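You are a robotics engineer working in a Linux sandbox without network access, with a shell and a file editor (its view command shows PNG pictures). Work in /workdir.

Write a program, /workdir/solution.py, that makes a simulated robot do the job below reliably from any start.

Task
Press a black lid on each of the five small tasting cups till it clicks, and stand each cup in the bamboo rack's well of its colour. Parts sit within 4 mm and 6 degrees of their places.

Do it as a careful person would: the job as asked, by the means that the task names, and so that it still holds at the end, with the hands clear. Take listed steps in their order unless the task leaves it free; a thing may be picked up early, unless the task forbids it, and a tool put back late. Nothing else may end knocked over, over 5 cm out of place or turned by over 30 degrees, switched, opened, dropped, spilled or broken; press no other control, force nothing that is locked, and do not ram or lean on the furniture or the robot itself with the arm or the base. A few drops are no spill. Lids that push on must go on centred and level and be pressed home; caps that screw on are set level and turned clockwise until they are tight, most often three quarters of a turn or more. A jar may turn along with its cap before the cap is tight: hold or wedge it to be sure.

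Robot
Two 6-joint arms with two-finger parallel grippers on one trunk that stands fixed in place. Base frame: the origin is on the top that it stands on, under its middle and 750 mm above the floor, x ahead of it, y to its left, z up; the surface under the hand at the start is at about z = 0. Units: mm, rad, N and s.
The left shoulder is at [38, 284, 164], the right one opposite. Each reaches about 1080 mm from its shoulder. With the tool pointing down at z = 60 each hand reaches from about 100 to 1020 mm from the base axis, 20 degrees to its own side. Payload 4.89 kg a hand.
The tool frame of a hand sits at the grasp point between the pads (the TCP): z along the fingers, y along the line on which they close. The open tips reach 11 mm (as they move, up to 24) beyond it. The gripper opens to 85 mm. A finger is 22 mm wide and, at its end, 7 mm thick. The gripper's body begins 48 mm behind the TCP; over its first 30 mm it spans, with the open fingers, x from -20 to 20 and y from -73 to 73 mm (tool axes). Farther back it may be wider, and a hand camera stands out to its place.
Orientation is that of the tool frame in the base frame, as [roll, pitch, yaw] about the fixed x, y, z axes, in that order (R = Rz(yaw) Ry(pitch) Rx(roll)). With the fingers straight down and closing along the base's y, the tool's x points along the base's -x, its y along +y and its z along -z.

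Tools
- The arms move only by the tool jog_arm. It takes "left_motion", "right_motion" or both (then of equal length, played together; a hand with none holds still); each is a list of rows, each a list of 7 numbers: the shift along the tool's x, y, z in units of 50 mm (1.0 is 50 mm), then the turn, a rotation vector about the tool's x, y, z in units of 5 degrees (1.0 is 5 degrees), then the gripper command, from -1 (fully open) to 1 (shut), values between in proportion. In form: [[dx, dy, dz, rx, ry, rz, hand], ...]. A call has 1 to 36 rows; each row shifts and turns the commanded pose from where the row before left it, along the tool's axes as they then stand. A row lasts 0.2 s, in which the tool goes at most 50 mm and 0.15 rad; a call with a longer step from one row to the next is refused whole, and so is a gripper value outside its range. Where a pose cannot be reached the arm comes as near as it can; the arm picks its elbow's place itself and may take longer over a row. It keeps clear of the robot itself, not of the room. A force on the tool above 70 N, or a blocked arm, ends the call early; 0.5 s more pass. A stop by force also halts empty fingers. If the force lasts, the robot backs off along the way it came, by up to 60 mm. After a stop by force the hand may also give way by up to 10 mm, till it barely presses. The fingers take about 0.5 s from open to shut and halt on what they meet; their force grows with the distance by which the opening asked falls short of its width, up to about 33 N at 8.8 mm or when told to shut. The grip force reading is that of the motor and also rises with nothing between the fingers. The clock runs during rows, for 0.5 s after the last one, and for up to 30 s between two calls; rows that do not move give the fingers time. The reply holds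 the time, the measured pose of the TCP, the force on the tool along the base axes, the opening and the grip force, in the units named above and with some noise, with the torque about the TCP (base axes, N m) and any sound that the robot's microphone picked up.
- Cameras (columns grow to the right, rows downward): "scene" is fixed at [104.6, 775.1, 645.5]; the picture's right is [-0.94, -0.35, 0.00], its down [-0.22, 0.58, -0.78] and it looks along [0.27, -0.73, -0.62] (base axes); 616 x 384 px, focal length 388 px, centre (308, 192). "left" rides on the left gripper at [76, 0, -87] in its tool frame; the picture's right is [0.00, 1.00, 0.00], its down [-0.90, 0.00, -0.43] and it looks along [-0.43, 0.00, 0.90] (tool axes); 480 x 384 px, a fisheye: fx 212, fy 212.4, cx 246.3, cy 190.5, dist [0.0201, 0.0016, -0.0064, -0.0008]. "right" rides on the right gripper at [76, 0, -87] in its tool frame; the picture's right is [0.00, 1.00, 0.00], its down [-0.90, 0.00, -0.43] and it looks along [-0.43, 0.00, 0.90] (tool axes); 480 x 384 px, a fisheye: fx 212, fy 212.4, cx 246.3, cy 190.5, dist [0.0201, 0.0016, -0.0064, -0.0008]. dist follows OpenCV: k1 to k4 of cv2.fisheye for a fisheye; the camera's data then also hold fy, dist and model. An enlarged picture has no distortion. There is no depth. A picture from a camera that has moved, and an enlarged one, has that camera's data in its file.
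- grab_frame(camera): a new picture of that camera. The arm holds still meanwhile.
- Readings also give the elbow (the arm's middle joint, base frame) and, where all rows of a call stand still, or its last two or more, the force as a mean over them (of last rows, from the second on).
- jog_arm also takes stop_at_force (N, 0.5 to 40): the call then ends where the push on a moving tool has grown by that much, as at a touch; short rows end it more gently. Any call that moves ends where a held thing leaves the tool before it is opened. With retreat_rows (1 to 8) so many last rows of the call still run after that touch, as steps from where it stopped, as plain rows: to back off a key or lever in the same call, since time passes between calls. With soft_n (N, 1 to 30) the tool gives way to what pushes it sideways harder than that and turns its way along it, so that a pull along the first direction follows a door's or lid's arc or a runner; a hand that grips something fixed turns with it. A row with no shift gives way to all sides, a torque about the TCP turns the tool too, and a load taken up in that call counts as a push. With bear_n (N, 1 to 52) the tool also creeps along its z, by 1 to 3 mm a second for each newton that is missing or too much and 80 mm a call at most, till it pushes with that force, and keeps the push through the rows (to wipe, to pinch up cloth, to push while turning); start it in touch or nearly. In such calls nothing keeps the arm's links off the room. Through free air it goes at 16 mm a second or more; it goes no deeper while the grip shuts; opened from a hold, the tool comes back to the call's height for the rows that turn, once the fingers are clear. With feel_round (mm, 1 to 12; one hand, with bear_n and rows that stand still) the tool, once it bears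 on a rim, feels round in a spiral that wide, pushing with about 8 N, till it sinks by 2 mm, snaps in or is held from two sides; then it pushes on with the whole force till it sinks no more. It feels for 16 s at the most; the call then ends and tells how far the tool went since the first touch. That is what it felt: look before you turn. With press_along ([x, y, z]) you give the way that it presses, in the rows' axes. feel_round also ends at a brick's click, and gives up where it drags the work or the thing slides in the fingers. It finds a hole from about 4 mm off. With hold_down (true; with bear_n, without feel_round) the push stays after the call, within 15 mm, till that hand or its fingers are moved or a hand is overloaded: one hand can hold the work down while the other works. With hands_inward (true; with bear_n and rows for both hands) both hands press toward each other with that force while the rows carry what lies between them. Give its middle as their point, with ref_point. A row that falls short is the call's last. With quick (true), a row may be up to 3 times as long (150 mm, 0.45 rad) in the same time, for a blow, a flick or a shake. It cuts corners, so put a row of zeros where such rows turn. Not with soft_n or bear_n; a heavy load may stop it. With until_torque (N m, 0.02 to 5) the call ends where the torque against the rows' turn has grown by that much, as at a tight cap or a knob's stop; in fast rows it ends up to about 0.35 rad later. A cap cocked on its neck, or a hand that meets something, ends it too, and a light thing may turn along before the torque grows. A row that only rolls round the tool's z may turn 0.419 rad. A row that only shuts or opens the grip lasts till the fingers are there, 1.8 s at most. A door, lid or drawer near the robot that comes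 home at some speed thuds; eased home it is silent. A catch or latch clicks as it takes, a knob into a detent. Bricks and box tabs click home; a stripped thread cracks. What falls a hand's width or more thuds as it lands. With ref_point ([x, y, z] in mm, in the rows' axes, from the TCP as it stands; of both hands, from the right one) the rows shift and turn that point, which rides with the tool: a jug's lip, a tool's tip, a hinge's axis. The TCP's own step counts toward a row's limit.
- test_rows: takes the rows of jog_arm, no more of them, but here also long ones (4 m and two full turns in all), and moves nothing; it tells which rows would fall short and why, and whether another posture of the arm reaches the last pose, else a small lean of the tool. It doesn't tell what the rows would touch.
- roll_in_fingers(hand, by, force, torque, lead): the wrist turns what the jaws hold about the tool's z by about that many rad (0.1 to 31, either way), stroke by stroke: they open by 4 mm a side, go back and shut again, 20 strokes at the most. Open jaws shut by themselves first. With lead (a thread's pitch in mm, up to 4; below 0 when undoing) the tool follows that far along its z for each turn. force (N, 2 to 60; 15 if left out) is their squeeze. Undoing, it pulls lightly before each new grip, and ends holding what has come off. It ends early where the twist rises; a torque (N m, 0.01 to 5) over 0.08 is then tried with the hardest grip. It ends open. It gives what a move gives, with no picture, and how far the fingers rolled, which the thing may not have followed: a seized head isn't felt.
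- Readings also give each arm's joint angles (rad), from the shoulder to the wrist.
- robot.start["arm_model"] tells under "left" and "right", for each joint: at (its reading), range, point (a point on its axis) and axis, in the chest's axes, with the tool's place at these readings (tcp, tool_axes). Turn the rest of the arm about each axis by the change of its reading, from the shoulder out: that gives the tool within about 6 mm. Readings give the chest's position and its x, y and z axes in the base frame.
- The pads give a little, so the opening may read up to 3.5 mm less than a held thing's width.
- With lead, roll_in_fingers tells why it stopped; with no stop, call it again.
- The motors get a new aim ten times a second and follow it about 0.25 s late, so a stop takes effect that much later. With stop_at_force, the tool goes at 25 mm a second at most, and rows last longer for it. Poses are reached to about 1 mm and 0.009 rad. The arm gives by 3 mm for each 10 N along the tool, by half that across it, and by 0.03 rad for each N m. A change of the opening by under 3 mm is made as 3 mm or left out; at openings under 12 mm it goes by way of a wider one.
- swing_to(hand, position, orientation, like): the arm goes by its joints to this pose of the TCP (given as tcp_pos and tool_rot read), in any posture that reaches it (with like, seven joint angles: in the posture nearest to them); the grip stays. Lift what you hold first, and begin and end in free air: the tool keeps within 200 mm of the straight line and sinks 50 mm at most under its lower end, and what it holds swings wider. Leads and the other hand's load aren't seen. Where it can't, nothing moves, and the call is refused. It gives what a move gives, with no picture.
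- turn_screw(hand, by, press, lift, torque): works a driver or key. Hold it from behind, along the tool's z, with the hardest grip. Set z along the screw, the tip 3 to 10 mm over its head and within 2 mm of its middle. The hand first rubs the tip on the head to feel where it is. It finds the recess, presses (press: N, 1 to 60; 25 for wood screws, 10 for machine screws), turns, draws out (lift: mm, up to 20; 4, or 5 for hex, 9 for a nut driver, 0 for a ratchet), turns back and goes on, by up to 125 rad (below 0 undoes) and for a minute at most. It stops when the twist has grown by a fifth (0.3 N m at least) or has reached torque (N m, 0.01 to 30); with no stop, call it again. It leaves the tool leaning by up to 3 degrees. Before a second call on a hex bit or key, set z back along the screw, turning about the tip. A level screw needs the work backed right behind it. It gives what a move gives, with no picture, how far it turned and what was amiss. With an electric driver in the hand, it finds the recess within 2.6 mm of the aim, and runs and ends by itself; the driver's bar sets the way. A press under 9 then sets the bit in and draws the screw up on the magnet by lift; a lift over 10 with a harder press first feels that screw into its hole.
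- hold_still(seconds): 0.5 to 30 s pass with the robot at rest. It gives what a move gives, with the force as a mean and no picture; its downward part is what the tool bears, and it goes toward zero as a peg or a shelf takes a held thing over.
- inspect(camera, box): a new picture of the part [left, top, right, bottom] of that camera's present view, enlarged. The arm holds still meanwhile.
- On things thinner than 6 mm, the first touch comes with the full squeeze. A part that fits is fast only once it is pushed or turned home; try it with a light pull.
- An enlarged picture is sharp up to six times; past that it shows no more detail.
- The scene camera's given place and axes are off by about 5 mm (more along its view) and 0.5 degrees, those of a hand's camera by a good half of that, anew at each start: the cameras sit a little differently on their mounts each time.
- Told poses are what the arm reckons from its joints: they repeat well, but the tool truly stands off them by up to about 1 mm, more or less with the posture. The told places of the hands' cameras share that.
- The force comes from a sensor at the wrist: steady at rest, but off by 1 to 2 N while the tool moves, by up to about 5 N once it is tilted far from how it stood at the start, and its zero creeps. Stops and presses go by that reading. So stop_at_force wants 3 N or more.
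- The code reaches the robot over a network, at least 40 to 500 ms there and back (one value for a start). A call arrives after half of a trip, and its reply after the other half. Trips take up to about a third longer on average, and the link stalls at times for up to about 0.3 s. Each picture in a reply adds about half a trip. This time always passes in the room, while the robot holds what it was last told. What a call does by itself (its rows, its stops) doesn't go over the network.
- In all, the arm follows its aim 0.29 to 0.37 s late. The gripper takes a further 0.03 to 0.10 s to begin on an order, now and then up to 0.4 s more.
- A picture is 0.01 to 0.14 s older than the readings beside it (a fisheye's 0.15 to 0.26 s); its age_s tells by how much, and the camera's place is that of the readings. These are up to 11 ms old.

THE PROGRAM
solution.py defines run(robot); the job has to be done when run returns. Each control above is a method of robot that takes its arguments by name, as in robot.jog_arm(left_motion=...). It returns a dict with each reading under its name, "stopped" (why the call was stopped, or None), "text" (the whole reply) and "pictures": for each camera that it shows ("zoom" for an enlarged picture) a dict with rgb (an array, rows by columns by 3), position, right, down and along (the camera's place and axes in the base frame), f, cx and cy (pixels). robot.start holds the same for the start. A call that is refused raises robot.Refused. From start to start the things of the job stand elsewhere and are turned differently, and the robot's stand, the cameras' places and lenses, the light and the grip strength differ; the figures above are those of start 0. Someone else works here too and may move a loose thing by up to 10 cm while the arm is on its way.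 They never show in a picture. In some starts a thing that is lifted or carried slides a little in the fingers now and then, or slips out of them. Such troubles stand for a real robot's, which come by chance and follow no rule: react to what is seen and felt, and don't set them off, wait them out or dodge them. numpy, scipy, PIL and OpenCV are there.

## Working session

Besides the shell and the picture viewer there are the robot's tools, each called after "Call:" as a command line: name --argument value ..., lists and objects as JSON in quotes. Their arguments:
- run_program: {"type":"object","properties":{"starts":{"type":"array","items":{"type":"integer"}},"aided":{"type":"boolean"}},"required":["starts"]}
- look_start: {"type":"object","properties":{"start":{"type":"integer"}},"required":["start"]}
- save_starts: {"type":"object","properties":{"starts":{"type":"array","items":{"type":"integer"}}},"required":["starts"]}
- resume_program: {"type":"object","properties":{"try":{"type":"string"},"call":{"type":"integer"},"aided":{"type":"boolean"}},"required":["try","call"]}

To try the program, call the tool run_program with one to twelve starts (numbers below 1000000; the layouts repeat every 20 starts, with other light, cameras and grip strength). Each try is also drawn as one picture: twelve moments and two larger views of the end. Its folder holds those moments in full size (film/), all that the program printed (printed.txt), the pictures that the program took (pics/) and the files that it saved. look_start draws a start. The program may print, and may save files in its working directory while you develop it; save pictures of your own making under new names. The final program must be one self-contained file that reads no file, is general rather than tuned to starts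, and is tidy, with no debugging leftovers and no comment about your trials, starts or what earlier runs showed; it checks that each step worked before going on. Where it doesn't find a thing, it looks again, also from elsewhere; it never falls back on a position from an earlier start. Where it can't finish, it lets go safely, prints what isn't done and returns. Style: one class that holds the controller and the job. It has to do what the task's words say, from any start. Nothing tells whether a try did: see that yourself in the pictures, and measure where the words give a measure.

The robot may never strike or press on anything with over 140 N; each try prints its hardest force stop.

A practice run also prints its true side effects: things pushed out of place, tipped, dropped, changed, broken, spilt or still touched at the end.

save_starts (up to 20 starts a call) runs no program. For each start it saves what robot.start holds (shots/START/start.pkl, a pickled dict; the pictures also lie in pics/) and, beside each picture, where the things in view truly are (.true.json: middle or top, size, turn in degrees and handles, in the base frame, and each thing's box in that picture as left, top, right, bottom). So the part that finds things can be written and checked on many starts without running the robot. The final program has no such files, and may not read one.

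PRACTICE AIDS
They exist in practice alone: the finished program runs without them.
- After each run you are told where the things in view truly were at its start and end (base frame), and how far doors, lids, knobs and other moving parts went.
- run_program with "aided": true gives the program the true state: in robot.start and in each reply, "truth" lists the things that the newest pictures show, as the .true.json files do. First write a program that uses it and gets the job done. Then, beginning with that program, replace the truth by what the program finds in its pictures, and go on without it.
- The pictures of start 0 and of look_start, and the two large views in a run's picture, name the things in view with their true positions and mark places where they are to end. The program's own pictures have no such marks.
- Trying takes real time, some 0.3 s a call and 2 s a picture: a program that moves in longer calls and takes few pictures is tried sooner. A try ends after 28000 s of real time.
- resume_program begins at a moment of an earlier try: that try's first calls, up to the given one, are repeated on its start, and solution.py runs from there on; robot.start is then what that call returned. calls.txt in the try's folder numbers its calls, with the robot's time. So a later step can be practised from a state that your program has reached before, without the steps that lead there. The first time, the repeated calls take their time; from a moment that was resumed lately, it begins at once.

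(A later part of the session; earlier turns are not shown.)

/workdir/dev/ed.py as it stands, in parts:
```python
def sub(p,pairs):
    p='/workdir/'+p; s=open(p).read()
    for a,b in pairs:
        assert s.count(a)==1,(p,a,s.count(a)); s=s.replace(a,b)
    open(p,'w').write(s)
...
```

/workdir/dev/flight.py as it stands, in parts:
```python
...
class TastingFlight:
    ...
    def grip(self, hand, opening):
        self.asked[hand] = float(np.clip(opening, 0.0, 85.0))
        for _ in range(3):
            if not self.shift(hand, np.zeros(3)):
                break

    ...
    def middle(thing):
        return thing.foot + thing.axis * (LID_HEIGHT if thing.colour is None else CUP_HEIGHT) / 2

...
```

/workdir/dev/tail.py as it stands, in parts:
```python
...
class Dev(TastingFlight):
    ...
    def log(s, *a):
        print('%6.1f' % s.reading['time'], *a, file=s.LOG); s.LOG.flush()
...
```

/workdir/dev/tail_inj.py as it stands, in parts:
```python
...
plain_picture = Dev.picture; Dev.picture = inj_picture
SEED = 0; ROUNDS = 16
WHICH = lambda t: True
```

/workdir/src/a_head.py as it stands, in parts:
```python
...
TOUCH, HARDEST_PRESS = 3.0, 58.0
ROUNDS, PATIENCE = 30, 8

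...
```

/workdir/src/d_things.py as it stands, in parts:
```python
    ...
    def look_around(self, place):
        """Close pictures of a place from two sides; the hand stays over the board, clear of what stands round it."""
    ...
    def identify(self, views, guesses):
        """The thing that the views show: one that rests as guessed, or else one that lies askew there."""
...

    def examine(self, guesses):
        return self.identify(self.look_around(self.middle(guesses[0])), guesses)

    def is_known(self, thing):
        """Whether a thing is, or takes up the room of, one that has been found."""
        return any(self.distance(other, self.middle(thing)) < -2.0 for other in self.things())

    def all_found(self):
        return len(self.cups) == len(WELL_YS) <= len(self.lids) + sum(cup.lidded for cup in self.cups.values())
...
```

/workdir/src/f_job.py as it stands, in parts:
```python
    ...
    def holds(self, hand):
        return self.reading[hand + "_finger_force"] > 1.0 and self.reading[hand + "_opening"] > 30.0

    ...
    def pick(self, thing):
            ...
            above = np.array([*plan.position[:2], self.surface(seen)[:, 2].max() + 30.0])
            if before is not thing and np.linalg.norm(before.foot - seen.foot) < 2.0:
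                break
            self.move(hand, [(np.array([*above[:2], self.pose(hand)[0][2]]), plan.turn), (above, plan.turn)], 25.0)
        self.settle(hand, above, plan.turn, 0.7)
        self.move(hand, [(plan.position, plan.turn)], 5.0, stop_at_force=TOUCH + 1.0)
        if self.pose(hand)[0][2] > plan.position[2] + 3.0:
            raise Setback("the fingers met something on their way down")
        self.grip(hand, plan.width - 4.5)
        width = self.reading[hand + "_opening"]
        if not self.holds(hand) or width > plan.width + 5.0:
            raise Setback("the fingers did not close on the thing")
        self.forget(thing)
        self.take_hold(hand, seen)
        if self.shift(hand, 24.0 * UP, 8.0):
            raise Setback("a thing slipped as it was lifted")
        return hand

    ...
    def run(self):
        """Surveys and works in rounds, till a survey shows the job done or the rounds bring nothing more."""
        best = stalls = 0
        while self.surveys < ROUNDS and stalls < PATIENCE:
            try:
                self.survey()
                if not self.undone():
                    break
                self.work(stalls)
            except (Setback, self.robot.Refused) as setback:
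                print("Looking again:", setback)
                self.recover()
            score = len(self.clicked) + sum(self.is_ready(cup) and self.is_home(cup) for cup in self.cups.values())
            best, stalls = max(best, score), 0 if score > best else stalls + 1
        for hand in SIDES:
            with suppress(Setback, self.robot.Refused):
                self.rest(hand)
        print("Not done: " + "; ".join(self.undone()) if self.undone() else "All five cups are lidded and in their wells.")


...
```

```bash
cd /workdir; ls runs | tail -30; grep -h " mv " runs/02[0-3]*/log.txt | grep -E "ask (47.5|40.5|36.5|53.5)" | awk '{for(i=1;i<=NF;i++) if($i=="op") print $(i+3), $(i+1), $(i+4)}' | sort -n | awk '{k=$1; d=$2-$1; printf "%s:%.1f/%.1f ", k,d,$3} END{print ""}' | tr ' ' '\n' | sort | uniq -c | awk '{printf "%s ", $2}' | cut -c1-3500
```

```text
015_start11
015_start14
015_start19
015_start4
016_start14
016_start19
017_start10
017_start12
017_start3
017_start5
017_start6
017_start7
017_start8
017_start9
018_start13
018_start15
018_start16
018_start18
019_start23
019_start33
019_start35
019_start36
020_start1
020_start4
021_start1
022_start1
023_start11
023_start15
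023_start16
023_start2
 40.5:1.1/3.3 40.5:1.1/3.6 40.5:1.1/3.7 40.5:1.1/3.9 40.5:1.1/4.2 40.5:1.6/4.7 40.5:2.0/4.3 47.5:0.0/2.1 47.5:0.0/2.2 47.5:0.6/1.5 47.5:0.9/0.9 47.5:0.9/1.8 47.5:1.0/2.5 47.5:1.3/2.8 47.5:1.6/2.5 47.5:1.7/1.5 47.5:1.7/2.1 47.5:1.7/2.3 53.5:0.1/0.0 53.5:0.2/0.0 53.5:0.9/0.0 53.5:3.2/18.9 53.5:3.2/21.0 53.5:3.3/17.2 53.5:3.3/17.7 53.5:3.3/17.9 53.5:3.3/18.5 53.5:3.4/17.9 53.5:3.4/18.1 53.5:3.6/17.4 53.5:3.6/18.0 53.5:3.6/18.1 53.5:3.6/18.5 53.5:3.6/18.7 53.5:3.6/18.8 53.5:3.7/16.6 53.5:3.7/16.7 53.5:3.7/16.9 53.5:3.7/17.6 53.5:3.7/18.3 53.5:3.7/19.0 53.5:3.7/19.8 53.5:3.9/18.9 53.5:3.9/19.0 53.5:3.9/19.2 53.5:3.9/19.3 53.5:3.9/19.5 53.5:3.9/19.6 53.5:4.0/16.5 53.5:4.0/16.7 53.5:4.0/16.9 53.5:4.0/17.1 53.5:4.0/17.2 53.5:4.0/17.3 53.5:4.0/18.4 53.5:4.1/16.3 53.5:4.1/16.8 53.5:4.1/17.5 53.5:4.1/17.6 53.5:4.1/17.9 53.5:4.1/18.0 53.5:4.1/18.1 53.5:4.1/18.2 53.5:4.1/18.3 53.5:4.1/18.4 53.5:4.2/18.7 53.5:4.2/19.3 53.5:4.2/19.9 53.5:4.2/20.1 53.5:4.5/15.8 53.5:4.5/15.9 53.5:4.5/16.4 53.5:4.5/17.8 53.5:4.5/18.4 53.5:4.5/19.3 53.5:4.5/19.5 53.5:4.5/19.7 53.5:4.5/19.8 53.5:4.5/20.0 53.5:4.5/20.3 53.5:4.6/17.1 53.5:4.6/17.7 53.5:4.6/17.9 53.5:4.6/18.8 53.5:4.6/19.1 
```

```bash
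cd /workdir; grep -h -E " mv " runs/023_start16/log.txt | grep -E "ask (47.5|40.5|36.5)" | cut -c1-150 | head -20; grep -h "## drop" runs/02[0-3]*/log.txt | cut -c1-120 | head -20; grep -n -B6 -A6 "47.5 0.9" runs/023_start16/log.txt | cut -c1-190 | head -40
```

```text
 470.1      mv l shift [349.3, 203.4, 81.5] F [0.1, 0.3, 0.6] op 49.2 ask 47.5 2.1 stopped in row 6 (left hand): the force on the tool changed  
 505.2      mv l shift [328.2, 103.2, 79.0] F [-0.2, 0.6, 1.3] op 48.4 ask 47.5 0.9  
 761.1      mv l shift [259.6, 78.2, 86.0] F [-0.2, -0.4, 0.5] op 49.2 ask 47.5 2.3 stopped in row 4 (left hand): the force on the tool changed  
1160.7      mv l shift [257.6, -87.2, 81.9] F [0.2, 0.2, 0.9] op 49.2 ask 47.5 1.5 stopped in row 7 (left hand): the force on the tool changed  
 171.8 ## drop B [- [180.2, 26.2, 58.3] None 40.8
 341.7 ## drop B [- [349.7, 154.3, 63.3] None 40.5
 480.3 ## drop B [- [344.7, 157.2, 56.2] None 42.1
 650.5 ## drop B [- [356.4, -46.5, 106.7] None 47.5
 802.6 ## drop B [- [356.2, -45.8, 106.1] None 48.1
 181.3 ## drop Y [  [229.4, 6.7, 105.5] None 48.0
 302.8 ## drop R [- [319.0, 199.2, 173.8] None 47.3
 464.2 ## drop R [- [365.4, 57.0, 106.4] thud 40.8
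 618.7 ## drop lid  [255.3, -237.3, 103.2] None 54.0
 818.3 ## drop lid  [491.0, -295.2, 44.5] None 53.5
 197.8 ## drop P [- [230.4, 144.3, 98.9] None 47.2
 330.4 ## drop P [- [230.1, 144.8, 175.6] None 48.0
 624.1 ## drop P [- [326.9, 103.5, 106.3] None 48.0
 747.8 ## drop P [- [257.8, -88.2, 91.3] None 49.2
1032.5 ## drop P [- [257.3, 74.1, 132.3] None 47.6
 149.8 ## drop R [- [346.1, 165.3, 91.1] None 48.4
 371.4 ## drop B [- [247.1, -184.6, 55.9] None 42.5
 578.4 ## drop lid  [375.5, -324.0, 112.1] None 53.6
 706.9 ## drop B [- [296.3, -216.4, 103.7] None 47.5
1134.2 ## drop lid  [257.0, -185.4, 67.0] thud 53.3
85- 491.4 put_down left P [ 0.7 -0.  68.9] ax[  -0.    0. -100.] q0.91
86- 491.4    look_in_hand p125 P [229.9 145.5  36.1] ax[0.6 0.6] q0.79 err[ 0.2  1.9 -0.9] t1 [79] P [ 0.7  0.3 69. ] ax[  -0.    2. -100.] q0.79
87- 491.4    choose left (array([328.4, 102.9,  81. ]), array([-0., -0.]), 'room 23.4')
88- 495.4    look_in_hand p126 P [329.7 103.6 105.5] ax[-0.6  0.7] q0.66 err[ 0.4  1.  -0.5] t1 [66] P [-0.7  0.3 68.2] ax[   0.    1. -100.] q0.66
89- 495.4 lower left [328.  103.2  12. ] 16.0 6.0 0.0 P [-0.7  0.3 68.2] ax[   0.    1. -100.] q0.66
90- 498.1    look_in_hand p127 P [327.3 103.3  21.3] ax[0.1 0.7] q0.69 err[0.3 1.7 0.3] t1 [69] P [-0.5  0.3 68.4] ax[   1.    1. -100.] q0.69
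91: 505.2      mv l shift [328.2, 103.2, 79.0] F [-0.2, 0.6, 1.3] op 48.4 ask 47.5 0.9  
92- 505.2 !! look_in_hand a thing has left the fingers pic 127 []
93- 505.2 recover P [-0.5  0.3 68.4] ax[   1.    1. -100.] q0.69
94- 505.2 put_down left P [-0.5  0.3 68.4] ax[   1.    1. -100.] q0.69
95- 505.2 !! look_in_hand a thing has left the fingers pic 127 []
96- 512.6 survey 
97- 546.5    examine p141 G [332.2  -5.7  12. ] ax[0. 0.] q0.75 err[ 0.2 -0.7  0. ] t0 [33 39 39 38 74 75 76 75] 
```

```bash
cd /workdir; grep -h " mv " runs/01[6-9]*/log.txt runs/02[0-3]*/log.txt | awk '{for(i=1;i<=NF;i++) if($i=="op") print int($(i+3)), $(i+4)}' | grep -v -E "^(53) 1[5-9]|^53 2" | sort -n | uniq -c | awk '{printf "%s:%s(%s) ", $2,$3,$1}' | cut -c1-2500
```

```text
0:13.5(1) 0:13.8(1) 0:14.0(1) 0:14.2(2) 0:14.3(1) 0:14.4(2) 0:15.3(1) 0:15.4(1) 0:15.5(1) 0:15.7(2) 0:15.8(2) 0:15.9(4) 0:16.0(3) 0:16.1(5) 0:16.2(7) 0:16.3(4) 0:16.4(2) 0:16.6(2) 0:16.7(2) 0:16.8(2) 0:16.9(11) 0:17.0(4) 0:17.1(3) 0:17.2(6) 0:17.3(3) 0:17.4(2) 0:17.5(2) 0:17.6(2) 0:18.9(3) 0:19.1(2) 0:19.4(4) 0:19.5(1) 0:19.6(1) 0:19.7(5) 0:19.8(3) 0:20.0(8) 0:20.1(3) 0:20.2(1) 0:20.3(2) 0:20.4(3) 0:20.5(2) 0:20.6(2) 0:20.7(1) 0:20.8(5) 0:20.9(4) 0:21.0(2) 0:21.1(1) 0:21.2(3) 0:21.3(6) 0:21.4(2) 0:21.5(2) 0:21.6(3) 0:21.7(3) 0:21.8(2) 0:21.9(1) 0:22.0(1) 0:22.2(1) 0:22.3(2) 0:22.4(2) 0:22.6(1) 0:22.7(1) 0:22.8(2) 0:22.9(1) 0:23.0(2) 0:23.2(3) 0:23.3(3) 0:23.5(2) 0:23.6(3) 0:23.7(5) 0:23.8(2) 0:23.9(7) 0:24.0(4) 0:24.1(6) 0:24.2(3) 0:24.3(4) 0:24.4(13) 0:24.5(3) 0:24.6(6) 0:24.7(7) 0:24.8(4) 0:24.9(9) 0:25.0(5) 0:25.1(2) 0:25.2(1) 0:25.4(1) 0:25.5(3) 0:25.6(1) 0:25.8(1) 0:25.9(2) 0:26.1(3) 0:26.2(3) 0:26.3(3) 0:26.4(8) 0:26.5(6) 0:26.6(4) 0:26.7(5) 0:26.8(7) 0:26.9(7) 0:27.0(5) 0:27.1(3) 0:27.2(4) 0:27.3(6) 0:27.4(7) 0:27.5(2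) 0:27.6(6) 0:27.7(7) 0:27.8(14) 0:27.9(8) 0:28.0(9) 0:28.1(7) 0:28.2(4) 0:28.3(3) 0:28.4(5) 0:28.5(6) 0:28.6(2) 0:28.7(3) 0:28.8(2) 0:29.3(1) 0:29.4(1) 0:29.5(3) 0:29.7(2) 0:29.8(1) 0:29.9(1) 0:30.0(5) 0:30.1(3) 0:30.2(2) 0:30.3(1) 0:30.4(5) 0:30.5(3) 0:30.6(4) 0:30.7(7) 0:30.8(9) 0:30.9(8) 0:31.0(5) 0:31.1(4) 0:31.2(2) 0:31.4(1) 0:31.6(1) 0:31.9(2) 0:32.1(1) 0:32.2(1) 0:32.3(1) 0:32.4(1) 0:32.5(2) 0:32.7(1) 0:32.8(3) 0:32.9(1) 0:33.0(1) 0:33.1(5) 0:33.2(1) 0:33.3(2) 0:33.4(2) 40:0.1(1) 40:3.3(1) 40:3.6(2) 40:3.7(1) 40:3.8(1) 40:3.9(1) 40:4.1(1) 40:4.2(1) 40:4.3(1) 40:4.4(1) 40:4.5(1) 40:4.7(1) 40:4.9(1) 40:5.5(2) 40:6.0(1) 40:6.2(1) 40:6.5(2) 47:0.0(1) 47:0.9(1) 47:1.1(1) 47:1.3(1) 47:1.4(1) 47:1.5(3) 47:1.6(1) 47:1.7(1) 47:1.8(3) 47:1.9(3) 47:2.0(3) 47:2.1(2) 47:2.2(4) 47:2.3(4) 47:2.4(2) 47:2.5(4) 47:2.6(2) 47:2.8(3) 47:2.9(2) 47:3.0(11) 47:3.1(1) 47:3.2(3) 47:3.4(4) 47:3.5(2) 47:3.6(4) 47:3.7(3) 47:3.8(4) 47:3.9(2) 47:4.0(1) 47:4.2(3) 47:4.5(1) 53:0.0(5) 54:0.0(2) 54:0.1(2) 59:0.0(7) 59:0.1(8) 59:0.2(1) 60:0.0(13) 60:0.1(13) 60:0.2(1) 61:0.0(1) 61:0.1(2) 63:0.0(3) 63:0.1(2) 66:0.0(29) 66:0.1(32) 66:0.2(2) 68:0.0(6) 68:0.1(7) 69:0.0(48) 69:0.1(47) 69:0.2(11) 69:0.3(1) 70:0.0(9) 70:0.1(8) 70:0.2(5) 72:0.0(115) 72:0.1(127) 72:0.2(5) 74:0.0(4) 74:0.1(2) 77:0.2(1) 79:0.0(2) 80:0.0(3) 80:0.1(3) 85:0.2(1) 
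```

```bash
cd /workdir; cp -r src src_ctx5; cd dev; cat > /tmp/e.py <<'EOF'
from ed import *
sub('src/d_things.py',[('''    def examine(self, guesses):
        return self.identify(self.look_around(self.middle(guesses[0])), guesses)
''','''    def examine(self, guesses):
        """The thing at a guessed place; one that shows at the edge of the pictures is looked at again where it is."""
        place = self.middle(guesses[0])
        thing = self.identify(self.look_around(place), guesses)
        if thing and np.linalg.norm((self.middle(thing) - place)[:2]) > 25.0 and not self.is_known(thing):
            return self.identify(self.look_around(self.middle(thing)), [thing])
        return thing
''')])
sub('src/f_job.py',[('''"_finger_force"] > 1.0 and''','''"_finger_force"] > 0.5 and'''),
('''        self.grip(hand, plan.width - 4.5)
        width = self.reading[hand + "_opening"]
        if not self.holds(hand) or width > plan.width + 5.0:
''','''        self.grip(hand, plan.width - 4.5)
        if self.reading[hand + "_finger_force"] < 2.0:
            self.grip(hand, plan.width - 7.5)
        if not self.holds(hand) or self.reading[hand + "_opening"] > plan.width + 5.0:
'''),
('''        while self.surveys < ROUNDS and stalls < PATIENCE:
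            try:
''','''        while self.surveys < ROUNDS and stalls < PATIENCE:
            slipped = False
            try:
'''),
('''                print("Looking again:", setback)
''','''                print("Looking again:", setback)
                slipped = bool(self.held) and not self.holds(self.held.hand)
'''),
('''0 if score > best else stalls + 1''','''0 if score > best else stalls + (not slipped)''')])
sub('src/a_head.py',[('ROUNDS, PATIENCE = 30, 8','ROUNDS, PATIENCE = 40, 8')])
EOF
python3 /tmp/e.py; cd ..; sed -i 's/^WHICH = .*/WHICH = lambda t: t.colour is None or t.lidded/; s/^DROP_P, DROP_MAX = .*/DROP_P, DROP_MAX = 0.10, 4/; s/^SEED = 0/SEED = 1/' dev/inj.py; cat dev/tail.py dev/inj.py > dev/tail_inj.py; python3 dev/build.py dev/tail_inj.py
cat > dev/sum.py <<'EOF'
import sys,glob,re
V=len(sys.argv)>2
for d in sorted(glob.glob(f'/workdir/runs/{sys.argv[1]}*')):
    out=[]
    for l in open(d+'/log.txt'):
        w=l.split(); t=w[0].split('.')[0]
        if w[1]=='!!':
            if 'left the fingers' in l or 'stopped on its way' in l or 'slipped as' in l: continue
            out.append('\n   '+t+' '+' '.join(w[1:])[:150 if V else 70]+'\n   ')
        elif w[1]=='##':
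            if w[2]=='drop': out.append('\n   %s DROP %s z%s'%(t,w[3],l.split(']')[-2].split(',')[-1]))
            elif w[2]=='odd': out.append('{'+' '.join(w[3:])[:150 if V else 60]+'}')
            elif V or not(w[3]=='5' and int(w[4])+int(w[5])==5): out.append('('+' '.join(w[2:])[:150 if V else 12]+')')
        elif w[1]=='survey': out.append('S@'+t)
        elif w[1] in('put_down','neighbours','turn_over'): out.append(w[1][:4])
        elif w[1]=='put_lid_on': out.append('L'+re.findall(r' ([GYRBP])\+? ',l)[0])
        elif w[1]=='put_in_well': out.append('W'+w[3][0])
        elif w[1]=='mv' and 'snap' in w[-1]: out.append('s%.0f'%float(l.split('F [')[1].split(']')[0].split(',')[2]))
        elif w[1]=='mv' and ('thud' in l or 'left the tool' in l): out.append('<%s %s %s>'%(t,w[3],'thud' if 'thud' in l else 'left'))
    print(d.split('/')[-1],' '.join(out))
EOF
python3 dev/sum.py 023_start11
```

```text
023_start11 S@0 {blu [180 26 22] t83} 
   171 DROP B z 58.3 put_ S@179 {blu [178 25 22] t84} put_ 
   341 DROP B z 63.3 put_ S@349 {blu [350 155 34] t84} neig 
   480 DROP B z 56.2 put_ S@518 neig 
   650 DROP B z 106.7 put_ S@657 neig 
   802 DROP B z 106.1 put_ S@809 neig put_ LP s12 LY s19 LB s15 LG s15 
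   1138 !! look a thing is not where it was pic 277 ['lid [523. 267.7 11.7] ax
    S@1143 put_ <1247 travel left> put_ S@1254 {sma [379 286 20] t180} put_ turn LR s19 WG WY WR WP WB S@1617Traceback (most recent call last):
  File "/tmp/e.py", line 1, in <module>
    from ed import *
ModuleNotFoundError: No module named 'ed'
```

Call:
run_program --starts '[14,19,3,6]' --aided true

```text
start 14: the program ran to its end; ended at 945 s after 604 calls; force stops 0; side effects: none; picture: runs/024_start14/film.png
truly, at the start (base frame, mm): green tasting cup middle [325.0, -51.0, 44.0], turned 147.0 degrees; yellow tasting cup middle [256.0, -203.0, 44.0], turned 67.0 degrees; red tasting cup middle [285.0, 164.0, 44.0], turned -86.0 degrees; blue tasting cup middle [299.0, 97.0, 44.0], turned 86.0 degrees; purple tasting cup middle [182.0, 54.0, 22.0], turned -96.0 degrees; small sip lid middle [408.0, 244.0, 20.0], turned -90.0 degrees; small sip lid middle [527.0, 316.0, 20.0], turned -24.0 degrees; small sip lid middle [225.0, -45.0, 20.0], turned -104.0 degrees; small sip lid middle [515.0, -322.0, 20.0], turned 156.0 degrees; small sip lid middle [274.0, 261.0, 20.0], turned -33.0 degrees; sip flap middle [778.0, -343.0, 162.0], turned to 0.0 degrees (shut 0.0, open 184.0); cup lid middle [793.0, -320.0, 153.0], turned -34.0 degrees; paper cup middle [793.0, -320.0, 75.0], turned -34.0 degrees; tasting flight leaflet middle [670.0, -15.0, 133.0], turned -89.0 degrees; sip flap middle [797.0, 365.0, 162.0], turned to 0.0 degrees (shut 0.0, open 184.0); cup lid middle [843.0, 201.0, 153.0], turned 10.0 degrees
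truly, at the end (base frame, mm): green tasting cup middle [468.0, 126.0, 50.0], turned 133.0 degrees; yellow tasting cup middle [467.0, 51.0, 50.0], turned 142.0 degrees; red tasting cup middle [467.0, -25.0, 50.0], turned -160.0 degrees; blue tasting cup middle [468.0, -102.0, 50.0], turned 131.0 degrees; purple tasting cup middle [468.0, -178.0, 50.0], turned -61.0 degrees; small sip lid middle [468.0, -102.0, 84.0], turned 15.0 degrees; small sip lid middle [468.0, -178.0, 84.0], turned 52.0 degrees; small sip lid middle [468.0, 126.0, 84.0], turned -117.0 degrees; small sip lid middle [467.0, 51.0, 84.0], turned -124.0 degrees; small sip lid middle [467.0, -25.0, 84.0], turned 163.0 degrees; sip flap middle [778.0, -343.0, 162.0], turned to 0.0 degrees (shut 0.0, open 184.0); sip flap middle [797.0, 365.0, 162.0], turned to 0.0 degrees (shut 0.0, open 184.0); cup lid middle [793.0, -320.0, 153.0], turned -34.0 degrees; cup lid middle [812.0, 389.0, 153.0], turned -32.0 degrees; water jug middle [565.0, -660.0, 95.0], turned -90.0 degrees; paper cup middle [793.0, -320.0, 75.0], turned -34.0 degrees
truly, parts that move: sip flap turns from 0 (shut) to 184 (open) degrees: 0 at the start, 0 to 0 on the way, 0 at the end; sip flap turns from 0 (shut) to 184 (open) degrees: 0 at the start, 0 to 0 on the way, 0 at the end; sip flap turns from 0 (shut) to 184 (open) degrees: 0 at the start, 0 to 0 on the way, 0 at the end; sip flap turns from 0 (shut) to 184 (open) degrees: 0 at the start, 0 to 0 on the way, 0 at the end
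Looking again: the arm was stopped over the place
Looking again: a thing slipped as it was lifted
All five cups are lidded and in their wells.

start 19: the program ran to its end; ended at 764 s after 550 calls; force stops 0; side effects: none; picture: runs/024_start19/film.png
truly, at the start (base frame, mm): green tasting cup middle [283.0, -70.0, 44.0], turned -98.0 degrees; yellow tasting cup middle [133.0, -18.0, 22.0], turned -31.0 degrees; red tasting cup middle [179.0, 237.0, 44.0], turned 91.0 degrees; blue tasting cup middle [206.0, -227.0, 44.0], turned 175.0 degrees; purple tasting cup middle [187.0, 119.0, 44.0], turned -7.0 degrees; small sip lid middle [368.0, 263.0, 20.0], turned -5.0 degrees; small sip lid middle [461.0, 258.0, 20.0], turned -176.0 degrees; small sip lid middle [310.0, -268.0, 20.0], turned -171.0 degrees; small sip lid middle [433.0, -337.0, 20.0], turned 0.0 degrees; small sip lid middle [195.0, 323.0, 20.0], turned 37.0 degrees; cup lid middle [774.0, -279.0, 153.0], turned -2.0 degrees; tasting flight leaflet middle [612.0, 6.0, 133.0], turned -90.0 degrees; sip flap middle [783.0, 215.0, 162.0], turned to 0.0 degrees (shut 0.0, open 184.0); cup lid middle [797.0, -128.0, 153.0], turned 5.0 degrees; sip flap middle [773.0, -307.0, 162.0], turned to 0.0 degrees (shut 0.0, open 184.0); cup lid middle [782.0, 243.0, 153.0], turned 1.0 degrees
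truly, at the end (base frame, mm): green tasting cup middle [417.0, 126.0, 50.0], turned -98.0 degrees; yellow tasting cup middle [417.0, 50.0, 50.0], turned -35.0 degrees; red tasting cup middle [417.0, -26.0, 50.0], turned 151.0 degrees; blue tasting cup middle [417.0, -102.0, 50.0], turned 68.0 degrees; purple tasting cup middle [417.0, -178.0, 50.0], turned -67.0 degrees; small sip lid middle [417.0, 50.0, 84.0], turned -19.0 degrees; small sip lid middle [417.0, -178.0, 84.0], turned 159.0 degrees; small sip lid middle [417.0, 126.0, 84.0], turned -171.0 degrees; small sip lid middle [417.0, -102.0, 84.0], turned -45.0 degrees; small sip lid middle [417.0, -26.0, 84.0], turned 171.0 degrees; cup lid middle [776.0, 406.0, 153.0], turned -38.0 degrees; sip flap middle [773.0, -307.0, 162.0], turned to 0.0 degrees (shut 0.0, open 184.0); cup lid middle [774.0, -279.0, 153.0], turned -2.0 degrees; cup lid middle [782.0, 243.0, 153.0], turned 1.0 degrees; sip flap middle [783.0, 215.0, 162.0], turned to 0.0 degrees (shut 0.0, open 184.0); water jug middle [515.0, -660.0, 95.0], turned -90.0 degrees
truly, parts that move: sip flap turns from 0 (shut) to 184 (open) degrees: 0 at the start, 0 to 0 on the way, 0 at the end; sip flap turns from 0 (shut) to 184 (open) degrees: 0 at the start, 0 to 0 on the way, 0 at the end; sip flap turns from 0 (shut) to 184 (open) degrees: 0 at the start, 0 to 0 on the way, 0 at the end
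Looking again: a thing is not where it was
All five cups are lidded and in their wells.

start 3: the program ran to its end; ended at 809 s after 563 calls; force stops 0; side effects: none; picture: runs/024_start3/film.png
truly, at the start (base frame, mm): green tasting cup middle [346.0, 44.0, 44.0], turned 46.0 degrees; yellow tasting cup middle [246.0, 121.0, 44.0], turned -24.0 degrees; red tasting cup middle [333.0, 204.0, 44.0], turned 0.0 degrees; blue tasting cup middle [353.0, -98.0, 44.0], turned -4.0 degrees; purple tasting cup middle [242.0, 221.0, 44.0], turned -165.0 degrees; small sip lid middle [408.0, 294.0, 20.0], turned -90.0 degrees; small sip lid middle [525.0, 299.0, 20.0], turned 108.0 degrees; small sip lid middle [234.0, -75.0, 20.0], turned 86.0 degrees; small sip lid middle [531.0, -298.0, 20.0], turned -151.0 degrees; small sip lid middle [268.0, 317.0, 20.0], turned 85.0 degrees; sip flap middle [783.0, 407.0, 162.0], turned to 0.0 degrees (shut 0.0, open 184.0); cup lid middle [797.0, 431.0, 153.0], turned -30.0 degrees; tasting flight leaflet middle [670.0, -14.0, 133.0], turned -92.0 degrees; paper cup middle [797.0, 431.0, 75.0], turned -30.0 degrees; bamboo tasting rack middle [458.0, 24.0, 25.0], turned -90.0 degrees; cup lid middle [847.0, -33.0, 153.0], turned 1.0 degrees
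truly, at the end (base frame, mm): green tasting cup middle [466.0, 176.0, 50.0], turned -13.0 degrees; yellow tasting cup middle [467.0, 100.0, 50.0], turned -69.0 degrees; red tasting cup middle [467.0, 24.0, 50.0], turned 61.0 degrees; blue tasting cup middle [468.0, -53.0, 50.0], turned -76.0 degrees; purple tasting cup middle [467.0, -128.0, 50.0], turned -135.0 degrees; small sip lid middle [467.0, -128.0, 84.0], turned -105.0 degrees; small sip lid middle [466.0, 176.0, 84.0], turned 48.0 degrees; small sip lid middle [468.0, -53.0, 84.0], turned -1.0 degrees; small sip lid middle [467.0, 100.0, 84.0], turned 165.0 degrees; small sip lid middle [467.0, 24.0, 84.0], turned -136.0 degrees; sip flap middle [783.0, 407.0, 162.0], turned to 0.0 degrees (shut 0.0, open 184.0); cup lid middle [797.0, 431.0, 153.0], turned -30.0 degrees; water jug middle [565.0, -610.0, 95.0], turned -90.0 degrees; sip flap middle [824.0, -330.0, 162.0], turned to 0.0 degrees (shut 0.0, open 184.0); cup lid middle [818.0, -303.0, 153.0], turned 13.0 degrees; paper cup middle [290.0, -520.0, 75.0], turned -105.0 degrees
truly, parts that move: sip flap turns from 0 (shut) to 184 (open) degrees: 0 at the start, 0 to 0 on the way, 0 at the end; sip flap turns from 0 (shut) to 184 (open) degrees: 0 at the start, 0 to 0 on the way, 0 at the end; sip flap turns from 0 (shut) to 184 (open) degrees: 0 at the start, 0 to 0 on the way, 0 at the end; sip flap turns from 0 (shut) to 184 (open) degrees: 0 at the start, 0 to 0 on the way, 0 at the end; sip flap turns from 0 (shut) to 184 (open) degrees: 0 at the start, 0 to 0 on the way, 0 at the end; sip flap turns from 0 (shut) to 184 (open) degrees: 0 at the start, 0 to 0 on the way, 0 at the end; sip flap turns from 0 (shut) to 184 (open) degrees: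 0 at the start, 0 to 0 on the way, 0 at the end
Looking again: a thing is not where it was
Looking again: the arm was stopped on its way
All five cups are lidded and in their wells.

start 6: the program ran to its end; ended at 1424 s after 839 calls; force stops 0; side effects: none; picture: runs/024_start6/film.png
truly, at the start (base frame, mm): green tasting cup middle [227.0, -179.0, 44.0], turned -105.0 degrees; yellow tasting cup middle [233.0, 40.0, 44.0], turned -177.0 degrees; red tasting cup middle [280.0, 236.0, 44.0], turned -158.0 degrees; blue tasting cup middle [329.0, -140.0, 44.0], turned 88.0 degrees; purple tasting cup middle [230.0, -43.0, 44.0], turned -119.0 degrees; small sip lid middle [408.0, 244.0, 20.0], turned -90.0 degrees; small sip lid middle [492.0, 250.0, 20.0], turned 111.0 degrees; small sip lid middle [349.0, -273.0, 20.0], turned 46.0 degrees; small sip lid middle [502.0, -317.0, 20.0], turned -146.0 degrees; small sip lid middle [249.0, 121.0, 20.0], turned 177.0 degrees; cup lid middle [832.0, -346.0, 153.0], turned 24.0 degrees; sip flap middle [809.0, 309.0, 162.0], turned to 0.0 degrees (shut 0.0, open 184.0); sip flap middle [843.0, -371.0, 162.0], turned to 0.0 degrees (shut 0.0, open 184.0); sip flap middle [833.0, 175.0, 162.0], turned to 0.0 degrees (shut 0.0, open 184.0); cup lid middle [834.0, 203.0, 153.0], turned -3.0 degrees; cup lid middle [814.0, 337.0, 153.0], turned -10.0 degrees
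truly, at the end (base frame, mm): green tasting cup middle [335.0, -29.0, 44.0], turned -105.0 degrees; yellow tasting cup middle [347.0, 81.0, 44.0], turned -177.0 degrees; red tasting cup middle [280.0, 236.0, 44.0], turned -158.0 degrees; blue tasting cup middle [329.0, -140.0, 44.0], turned 88.0 degrees; purple tasting cup middle [258.0, -220.0, 44.0], turned -119.0 degrees; small sip lid middle [408.0, 244.0, 20.0], turned -90.0 degrees; small sip lid middle [492.0, 250.0, 20.0], turned 111.0 degrees; small sip lid middle [258.0, -220.0, 78.0], turned 46.0 degrees; small sip lid middle [416.0, -312.0, 20.0], turned -146.0 degrees; small sip lid middle [382.0, 76.0, 40.0], turned 53.0 degrees; sip flap middle [809.0, 309.0, 162.0], turned to 0.0 degrees (shut 0.0, open 184.0); cup lid middle [814.0, 337.0, 153.0], turned -10.0 degrees; cup lid middle [832.0, -346.0, 153.0], turned 24.0 degrees; sip flap middle [843.0, -371.0, 162.0], turned to 0.0 degrees (shut 0.0, open 184.0); water jug middle [565.0, -660.0, 95.0], turned -90.0 degrees; paper cup middle [290.0, -570.0, 75.0], turned -105.0 degrees
truly, parts that move: sip flap turns from 0 (shut) to 184 (open) degrees: 0 at the start, 0 to 0 on the way, 0 at the end; sip flap turns from 0 (shut) to 184 (open) degrees: 0 at the start, 0 to 0 on the way, 0 at the end; sip flap turns from 0 (shut) to 184 (open) degrees: 0 at the start, 0 to 0 on the way, 0 at the end; sip flap turns from 0 (shut) to 184 (open) degrees: 0 at the start, 0 to 0 on the way, 0 at the end; sip flap turns from 0 (shut) to 184 (open) degrees: 0 at the start, 0 to 0 on the way, 0 at the end; sip flap turns from 0 (shut) to 184 (open) degrees: 0 at the start, 0 to 0 on the way, 0 at the end
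Looking again: the arm was stopped over the place
Looking again: a thing is not where it was
Looking again: a thing is not where it was
Looking again: a thing is not where it was
Looking again: a thing is not where it was
Looking again: a thing is not where it was
Looking again: a thing is not where it was
Looking again: a thing is not where it was
Looking again: a thing is not where it was
Not done: the cup for well 1 from the left has no lid pressed on; the cup for well 2 from the left has no lid pressed on; the cup for well 3 from the left has no lid pressed on; the cup for well 4 from the left has no lid pressed on; the cup for well 5 from the left is not in its well
```

```bash
cd /workdir/dev; PYTHONPATH=. python3 /tmp/e.py; cd ..; python3 dev/sum.py 024; awk '$1>215 && $1<480' runs/024_start6/log.txt | grep -v "examine" | cut -c1-260 | head -40
```

```text
024_start14 S@0 {pur [182 54 22] t83} put_ put_ LR s22 LG s16 LB s20 LY 
   454 DROP lid z 138.8 
   454 !! lower the arm was stopped over the place pic 92 []
    put_ S@461 LY s11 LP s19 WG WY 
   716 DROP R+ z 105.1 put_ S@722 WB WP WR S@874
024_start19 S@0 {yel [133 -18 22] t83} 
   146 !! look a thing is not where it was pic 41 ['R [186.2 236.3 12. ] ax[ 
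    S@149 {yel [133 -18 22] t83} put_ put_ put_ LR s17 LY s17 LG s21 LP s16 LB s20 WG WP WR WB WY S@697
024_start3 S@0 
   153 !! look a thing is not where it was pic 42 ['lid [275.2 313.3 12.1] ax
    S@157 LR s16 LB s8 LP s16 LG s20 LY s15 WG WY WR WB 
   615 DROP B+ z 175.9 put_ S@620 WP WB S@747
024_start6 S@0 <195 shift left> put_ put_ put_ LP s17 LY 
   358 DROP lid z 139.8 
   358 !! lower the arm was stopped over the place pic 82 []
    put_ S@365 {sma [382 76 40] t98} 
   561 !! look a thing is not where it was pic 130 ['lid [ 539.4 -250.2 72.9]
    S@566 {sma [382 76 40] t98} 
   676 !! look a thing is not where it was pic 162 ['lid [ 531.2 -233.8 74. ]
    S@680 {sma [382 76 40] t98} neig 
   791 !! look a thing is not where it was pic 194 ['lid [ 520.7 -218. 84.2] 
    S@795 {sma [382 76 40] t98} neig 
   908 !! look a thing is not where it was pic 226 ['lid [ 535.5 -204.8 66.8]
    S@912 {sma [382 76 40] t98} neig 
   1023 !! look a thing is not where it was pic 258 ['lid [ 540.5 -215.9 52.6]
    S@1027 {sma [382 76 40] t98} neig 
   1138 !! look a thing is not where it was pic 290 ['lid [ 513.8 -210.6 111.8
    S@1142 {sma [382 76 40] t98} neig 
   1293 !! look a thing is not where it was pic 329 ['lid [ 499.3 -309.5 11.8]
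    S@1299 {sma [382 76 40] t98} neig 
   1417 !! look a thing is not where it was pic 363 ['lid [ 509.2 -324.9 110.2
   
 218.1 pick Y [232.   39.4  12. ] ax[0. 0.] q0.82 
 222.7    choose left (array([232. ,  39.4,  81.1]), array([-0., -0.]), 'room 15.1')
 227.2    look p54 Y [232.1  39.8  12.3] ax[-0.1 -0.1] q0.84 err[-1.  -0.2  0.3] t0 [84] 
 229.5    look p55 Y [232.   39.8  12.2] ax[-0.2 -0. ] q0.75 err[-1.1 -0.3  0.2] t0 [75] 
 235.4      mv l pick [231.3, 39.5, 81.8] F [0.6, -0.2, -0.7] op 66.4 ask 66.0 0.1  
 239.2 put_down left Y [-0.6  0.  70.1] ax[   0.   -0. -100.] q0.75
 239.2    look_in_hand p56 Y [231.8  39.7  35.3] ax[ 0.  -0.4] q0.72 err[-1.2 -0.5  0.3] t0 [72] Y [-0.6  0.5 70. ] ax[  -0.   -1. -100.] q0.72
 239.2    choose left (array([346.5,  80.5,  82. ]), array([-0., -0.]), 'room 24.4')
 242.5    look_in_hand p57 Y [347.7  81.7 105.5] ax[-0.6 -0.6] q0.61 err[-0.6 -0.7 -0.5] t1 [61] Y [-1.1 -0.2 69.9] ax[   1.   -1. -100.] q0.61
 242.5 lower left [347.1  81.   12. ] 16.0 6.0 0.0 Y [-1.1 -0.2 69.9] ax[   1.   -1. -100.] q0.61
 245.2    look_in_hand p58 Y [347.3  80.5  20.9] ax[-0.  -0.5] q0.64 err[-0.7 -0.8 -0.1] t1 [64] Y [-1.2 -0.1 69.8] ax[   1.   -1. -100.] q0.64
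 247.7      mv l shift [346.8, 80.6, 82.0] F [0.4, 0.1, -0.5] op 48.8 ask 47.5 3.7 stopped in row 7 (left hand): the force on the tool changed  
 247.7    look_in_hand p59 Y [347.3  80.4  12.2] ax[ 0.1 -0.4] q0.66 err[-0.7 -0.8  0.2] t1 [66] Y [-1.1 -0.1 69.8] ax[   1.   -1. -100.] q0.66
 256.6 pick P [230.5 -42.7  12. ] ax[0. 0.] q0.78 
 261.2    choose right (array([230.5, -42.7,  81.1]), array([-0., -0.]), 'room 56.8')
 265.8    look p62 P [229.9 -42.8  12.3] ax[ 0.5 -0.1] q0.87 err[0.2 0.2 0.3] t0 [87] 
 268.0    look p63 P [229.5 -42.6  12.7] ax[ 0.6 -0.2] q0.79 err[-0.2  0.3  0.7] t0 [79] 
 270.6      mv r pick [229.6, -42.9, 82.3] F [0.1, 0.5, 0.6] op 66.1 ask 66.0 0.0  
 274.6 put_down right P [-0.1  0.  70.1] ax[  -1.   -0. -100.] q0.79
 274.6    look_in_hand p64 P [230.2 -43.1  36. ] ax[-0.4  0.3] q0.77 err[ 1.  0. -0.] t0 [77] P [-1.  -0.  69.9] ax[   1.    1. -100.] q0.77
 274.6    choose right (array([ 257.2, -219.1,   81.9]), array([-0.,  1.]), 'room 30.4')
 278.3    look_in_hand p65 P [ 257.9 -218.9  105.7] ax[-0.1  0.4] q0.78 err[-0.2 -0.7  0.7] t1 [78] P [-1.2 -0.1 69.8] ax[   1.    1. -100.] q0.78
 278.3 lower right [ 257.4 -219.1   12. ] 16.0 6.0 0.0 P [-1.2 -0.1 69.8] ax[   1.    1. -100.] q0.78
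 280.9    look_in_hand p66 P [ 258.4 -219.3   20.6] ax[-0.1  0.3] q0.77 err[ 0.3 -0.1  0.6] t1 [77] P [-1.3 -0.3 69.7] ax[   1.    1. -100.] q0.77
 286.4      mv r shift [257.4, -218.8, 82.9] F [-0.2, 0.3, 0.7] op 49.1 ask 47.5 3.3 stopped in row 7 (right hand): the force on the tool changed 
 286.4    look_in_hand p67 P [ 258.  -219.7   13.4] ax[0.2 0.8] q0.79 err[ 1.2 -0.2  0.4] t1 [79] P [-1.7 -0.4 69.4] ax[   1.    1. -100.] q0.79
 295.3 pick lid [ 348.8 -273.1   12. ] ax[0. 0.] q0.84 
 295.3    choose right (array([ 348.8, -273.1,   33.4]), array([-0., -0.]), 'room 27.4')
 298.4    look p70 lid [ 349.5 -273.4   12. ] ax[0.  0.1] q0.87 err[ 0.5 -0.4 -0.5] t0 [87] 
 301.0    look p71 lid [ 349.2 -273.4   12.2] ax[-0.2 -0.1] q0.83 err[ 0.2 -0.4 -0.3] t0 [83] 
 303.7      mv r pick [348.9, -273.2, 34.1] F [-0.1, 0.2, 0.5] op 72.0 ask 72.0 0.1  
 307.5 put_lid_on right P [ 258.1 -219.5   12. ] ax[0. 0.] q0.86 lid [-0.2  0.  22. ] ax[   0.   -0. -100.] q0.83
 307.5    choose right (array([ 258. , -219.5,   94. ]), array([-0.,  0.]), 'room 38.4')
 310.0    look_in_hand p72 lid [ 320.8 -220.1  117. ] ax[-0.7  0.1] q0.71 err[ 0.7 -0.1  0.5] t0 [71] lid [-0.5  0.1 21.8] ax[   2.    1. -100.] q0.71
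 310.0    look p73 P [ 257.5 -220.    12.4] ax[-0. -0.] q0.97 err[ 0.5 -1.   0.4] t0 [97] 
 310.0 lower right [ 257.5 -220.    72.4] 76.35722416179658 2.2 lid [-0.5  0.1 21.8] ax[   2.    1. -100.] q0.71
 313.1    look_in_hand p74 lid [ 258.1 -219.6   81.5] ax[-0.3  0.7] q0.74 err[ 0.  -0.5 -0. ] t1 [74] lid [-0.4  0.3 22. ] ax[   2.    1. -100.] q0.74
 317.4      mv r shift [257.3, -220.0, 93.5] F [0.0, 0.6, 2.6] op 58.0 ask 53.5 17.5 stopped in row 9 (right hand): the force on the tool changed 
 317.4    look_in_hand p75 lid [ 257.5 -219.8   71.7] ax[-0.6  0.7] q0.73 err[ 0.4 -0.7  0.2] t1 [73] lid [-0.6  0.2 21.8] ax[   3.    1. -100.] q0.73
 321.4 press right P+ [ 257.5 -220.    12.4] ax[-0. -0.] q0.97 
```

```bash
cd /workdir; awk '$1>360 && $1<690' runs/024_start6/log.txt | cut -c1-210 | head -60
```

```text
 365.4 survey 
 404.5    examine p96 R [279.3 235.5  12. ] ax[0. 0.] q0.80 err[-0.7 -0.5  0. ] t0 [31 33 31 36 80 80 81 79] 
 415.0    examine p98 B [ 329.8 -140.    12. ] ax[0. 0.] q0.81 err[ 0.8 -0.   0. ] t0 [30 27 30 24 65 81 81 80] 
 420.3    examine p100 G [336.9 -29.1  12. ] ax[0. 0.] q0.80 err[ 1.9 -0.1  0. ] t0 [29 29 32 27 55 80 79 81] 
 431.4    examine p102 Y [346.7  80.2  12. ] ax[0. 0.] q0.81 err[-0.3 -0.8  0. ] t0 [30 31 31 31 77 81 78 85] 
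 442.0    examine p104 P+ [ 258.8 -219.9   12. ] ax[0. 0.] q0.77 err[0.8 0.1 0. ] t0 [45 59 54 64 58 77 84 70] 
 448.5    examine p106 lid [ 502.  -317.1   12. ] ax[0. 0.] q0.83 err[-0.  -0.1 -0.5] t0 [58 57 83 79 86] 
 456.9    examine p108 lid [491.2 249.3  12. ] ax[0. 0.] q0.84 err[-0.8 -0.7 -0.5] t0 [83 83 84 83 84] 
 462.4    examine p110 lid [407.1 243.6  12. ] ax[0. 0.] q0.86 err[-0.9 -0.4 -0.5] t0 [79 80 86 87 85] 
 467.9    examine p112 None  [21 25 29 20 28 26 28 23] 
 481.1    examine p114 None  [22 18  0 36 29 18  0 35] 
 490.1    examine p116 None  [21 11 23  0 31 36 41 32] 
 499.0    examine p118 None  [ 8  4  0  8 10  5  0 11] 
 510.8    examine p120 None  [11 12 11 13 12 14 14 14] 
 520.8    examine p122 lid [ 502.2 -317.3   12. ] ax[0. 0.] q0.81 err[ 0.2 -0.3 -0.5] t0 [45 54 60 47 62 81 86 77] 
 529.5    examine p124 None  [20 25 19 31 17 19 20 17] 
 542.7    examine p126 None  [19 20 25 15 19 27 28 25] 
 555.6    examine p128 lid [ 535.2 -246.8   70.1] ax[96. -4. 29.] q0.49 err[40.3 69.9 52.3] t0 [26 14  0 28 33 49 45 52] 
 555.6 ## odd sma [382  76  40] t98
 555.6 ## found 5 4 1 ['lid [ 535.2 -246.8   70.1] ax[96. -4. 29.] q0.49']
 555.6 pick lid [ 535.2 -246.8   70.1] ax[96. -4. 29.] q0.49 
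 555.6    choose right (array([ 543.6, -247.2,   86.7]), array([-3., 18.]), 'room 17.9')
 561.7 !! look a thing is not where it was pic 130 ['lid [ 539.4 -250.2   72.9] ax[95. -3. 30.] q0.31', 'lid [ 539.8 -242.9   71.5] ax[95. -4. 30.] q0.31', 'lid [ 539.6 -245.    72.4] ax[95. -2. 31.] q0.35']
 561.7 recover 
 566.0 survey 
 604.4    examine p144 R [279.2 235.4  12. ] ax[0. 0.] q0.81 err[-0.8 -0.6  0. ] t0 [30 33 32 34 80 81 85 77] 
 614.6    examine p146 B [ 330.4 -140.2   12. ] ax[0. 0.] q0.84 err[ 1.4 -0.2  0. ] t0 [25 30 32 28 59 84 85 82] 
 619.9    examine p148 G [336.9 -29.   12. ] ax[0. 0.] q0.81 err[ 1.9 -0.   0. ] t0 [28 28 28 28 59 81 81 81] 
 631.0    examine p150 Y [346.7  80.3  12. ] ax[0. 0.] q0.80 err[-0.3 -0.7  0. ] t0 [27 32 33 31 81 80 78 81] 
 641.6    examine p152 P+ [ 258.7 -219.7   12. ] ax[0. 0.] q0.79 err[0.7 0.3 0. ] t0 [49 65 62 68 60 79 86 72] 
 648.1    examine p154 lid [ 502.1 -317.3   12. ] ax[0. 0.] q0.83 err[ 0.1 -0.3 -0.5] t0 [59 59 83 80 87] 
 656.4    examine p156 lid [491.  249.3  12. ] ax[0. 0.] q0.86 err[-1.  -0.7 -0.5] t0 [80 80 86 86 86] 
 661.9    examine p158 lid [407.2 243.3  12. ] ax[0. 0.] q0.84 err[-0.8 -0.7 -0.5] t0 [77 77 84 83 85] 
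 670.3    examine p160 lid [ 529.1 -237.8   73.1] ax[95.  3. 30.] q0.57 err[34.2 79.5 55.3] t0 [20 20 17 24 38 57 58 57] 
 670.3 ## odd sma [382  76  40] t98
 670.3 ## found 5 4 1 ['lid [ 529.1 -237.8   73.1] ax[95.  3. 30.] q0.57']
 670.3 pick lid [ 529.1 -237.8   73.1] ax[95.  3. 30.] q0.57 
 670.3    choose right (array([ 537.5, -237.5,   89.7]), array([ 2., 18.]), 'room 22.3')
 676.2 !! look a thing is not where it was pic 162 ['lid [ 531.2 -233.8   74. ] ax[95.  1. 30.] q0.19', 'lid [ 538.8 -236.    73.7] ax[94.  1. 35.] q0.30', 'lid [ 538.5 -236.5   74.9] ax[94.  1. 35.] q0.38']
 676.2 recover 
 680.4 survey 
```

```bash
cd /workdir/dev; cat rv.py; python3 rv.py 024_start6 127,128,159,160,101,102,130,162 4 380
```

```text
import sys,pickle,glob; sys.path.insert(0,'/workdir/dev')
from off import *
def stream(run):
    f=open(glob.glob(f'/workdir/runs/{run}*/views.pkl')[0] if '_' not in run else f'/workdir/runs/{run}/views.pkl','rb'); P={}; Fs=[]
    while True:
        try: d=pickle.load(f)
        except Exception: break
        if 'fit' in d: Fs.append(d)
        elif 'rgb' in d: P[d['n']]=d
    return P,Fs
def view(F,p,mount=True):
    p=dict(p); 
    if p['rgb'].ndim<3: p['rgb']=np.ascontiguousarray(cv2.imdecode(p['rgb'],1)[...,::-1])
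    if mount: F.mounts[p['hand']]=p['mount']
    return toview(F,p)
def outline(F,v,t,col,im=None,up=2):
    fr=frame_of(t.axis); return draw(v,t.foot+F.edges(t,fr@(v.position-t.foot))[0]@fr,col,im,up)
def showfits(run,ns,cols=2,size=640,crop=None,which=-1):
    P,Fs=stream(run); F=blank(); ims=[]
    for n in ns:
        v=view(F,P[n]); im=cv2.resize(v.rgb,None,fx=2,fy=2,interpolation=cv2.INTER_CUBIC)
        im=(255*(im/255.)**0.6*np.where(cv2.resize(v.free,None,fx=2,fy=2)[...,None]>0,1,.8)).astype(np.uint8)
        fs=[f for f in Fs if n in f['fit']]
        if fs:
            f=max(fs,key=lambda f:f['out']['quality']) if which is None else fs[which]
            im=outline(F,v,Record(**f['guess']),(255,0,0),im); im=outline(F,v,Record(**f['out']),(0,255,0),im)
        if crop: im=im[crop[1]:crop[3],crop[0]:crop[2]]
        ims.append(np.ascontiguousarray(im))
    mont(ims,'/workdir/pics/a.png',cols,size)
def err(F,t,truth):
    best=None
    for u in truth:
        if ('sip lid' if t.colour is None else 'tasting cup') in u['name']:
            e=F.middle(t)-u['centre']
            if best is None or np.linalg.norm(e)<np.linalg.norm(best[0]): best=(e,u['tilt'])
    return best
def desc(t): return '%s%s %s ax%s q%.2f' % ('lid' if t.colour is None else 'GYRBP'[t.colour], '+' * t.lidded, t.foot.round(1), (np.degrees(t.axis[:2]).round(1) if t.axis[2] > .9 else (t.axis * 100).round()), getattr(t, 'quality', 0))
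if __name__=='__main__':
    showfits(sys.argv[1],eval(sys.argv[2]),int(sys.argv[3]),int(sys.argv[4]),which=eval(sys.argv[5]) if len(sys.argv)>5 else -1)
```

View /workdir/dev/pics/a.png

```text
The path /workdir/dev/pics/a.png does not exist. Please provide a valid path.
```

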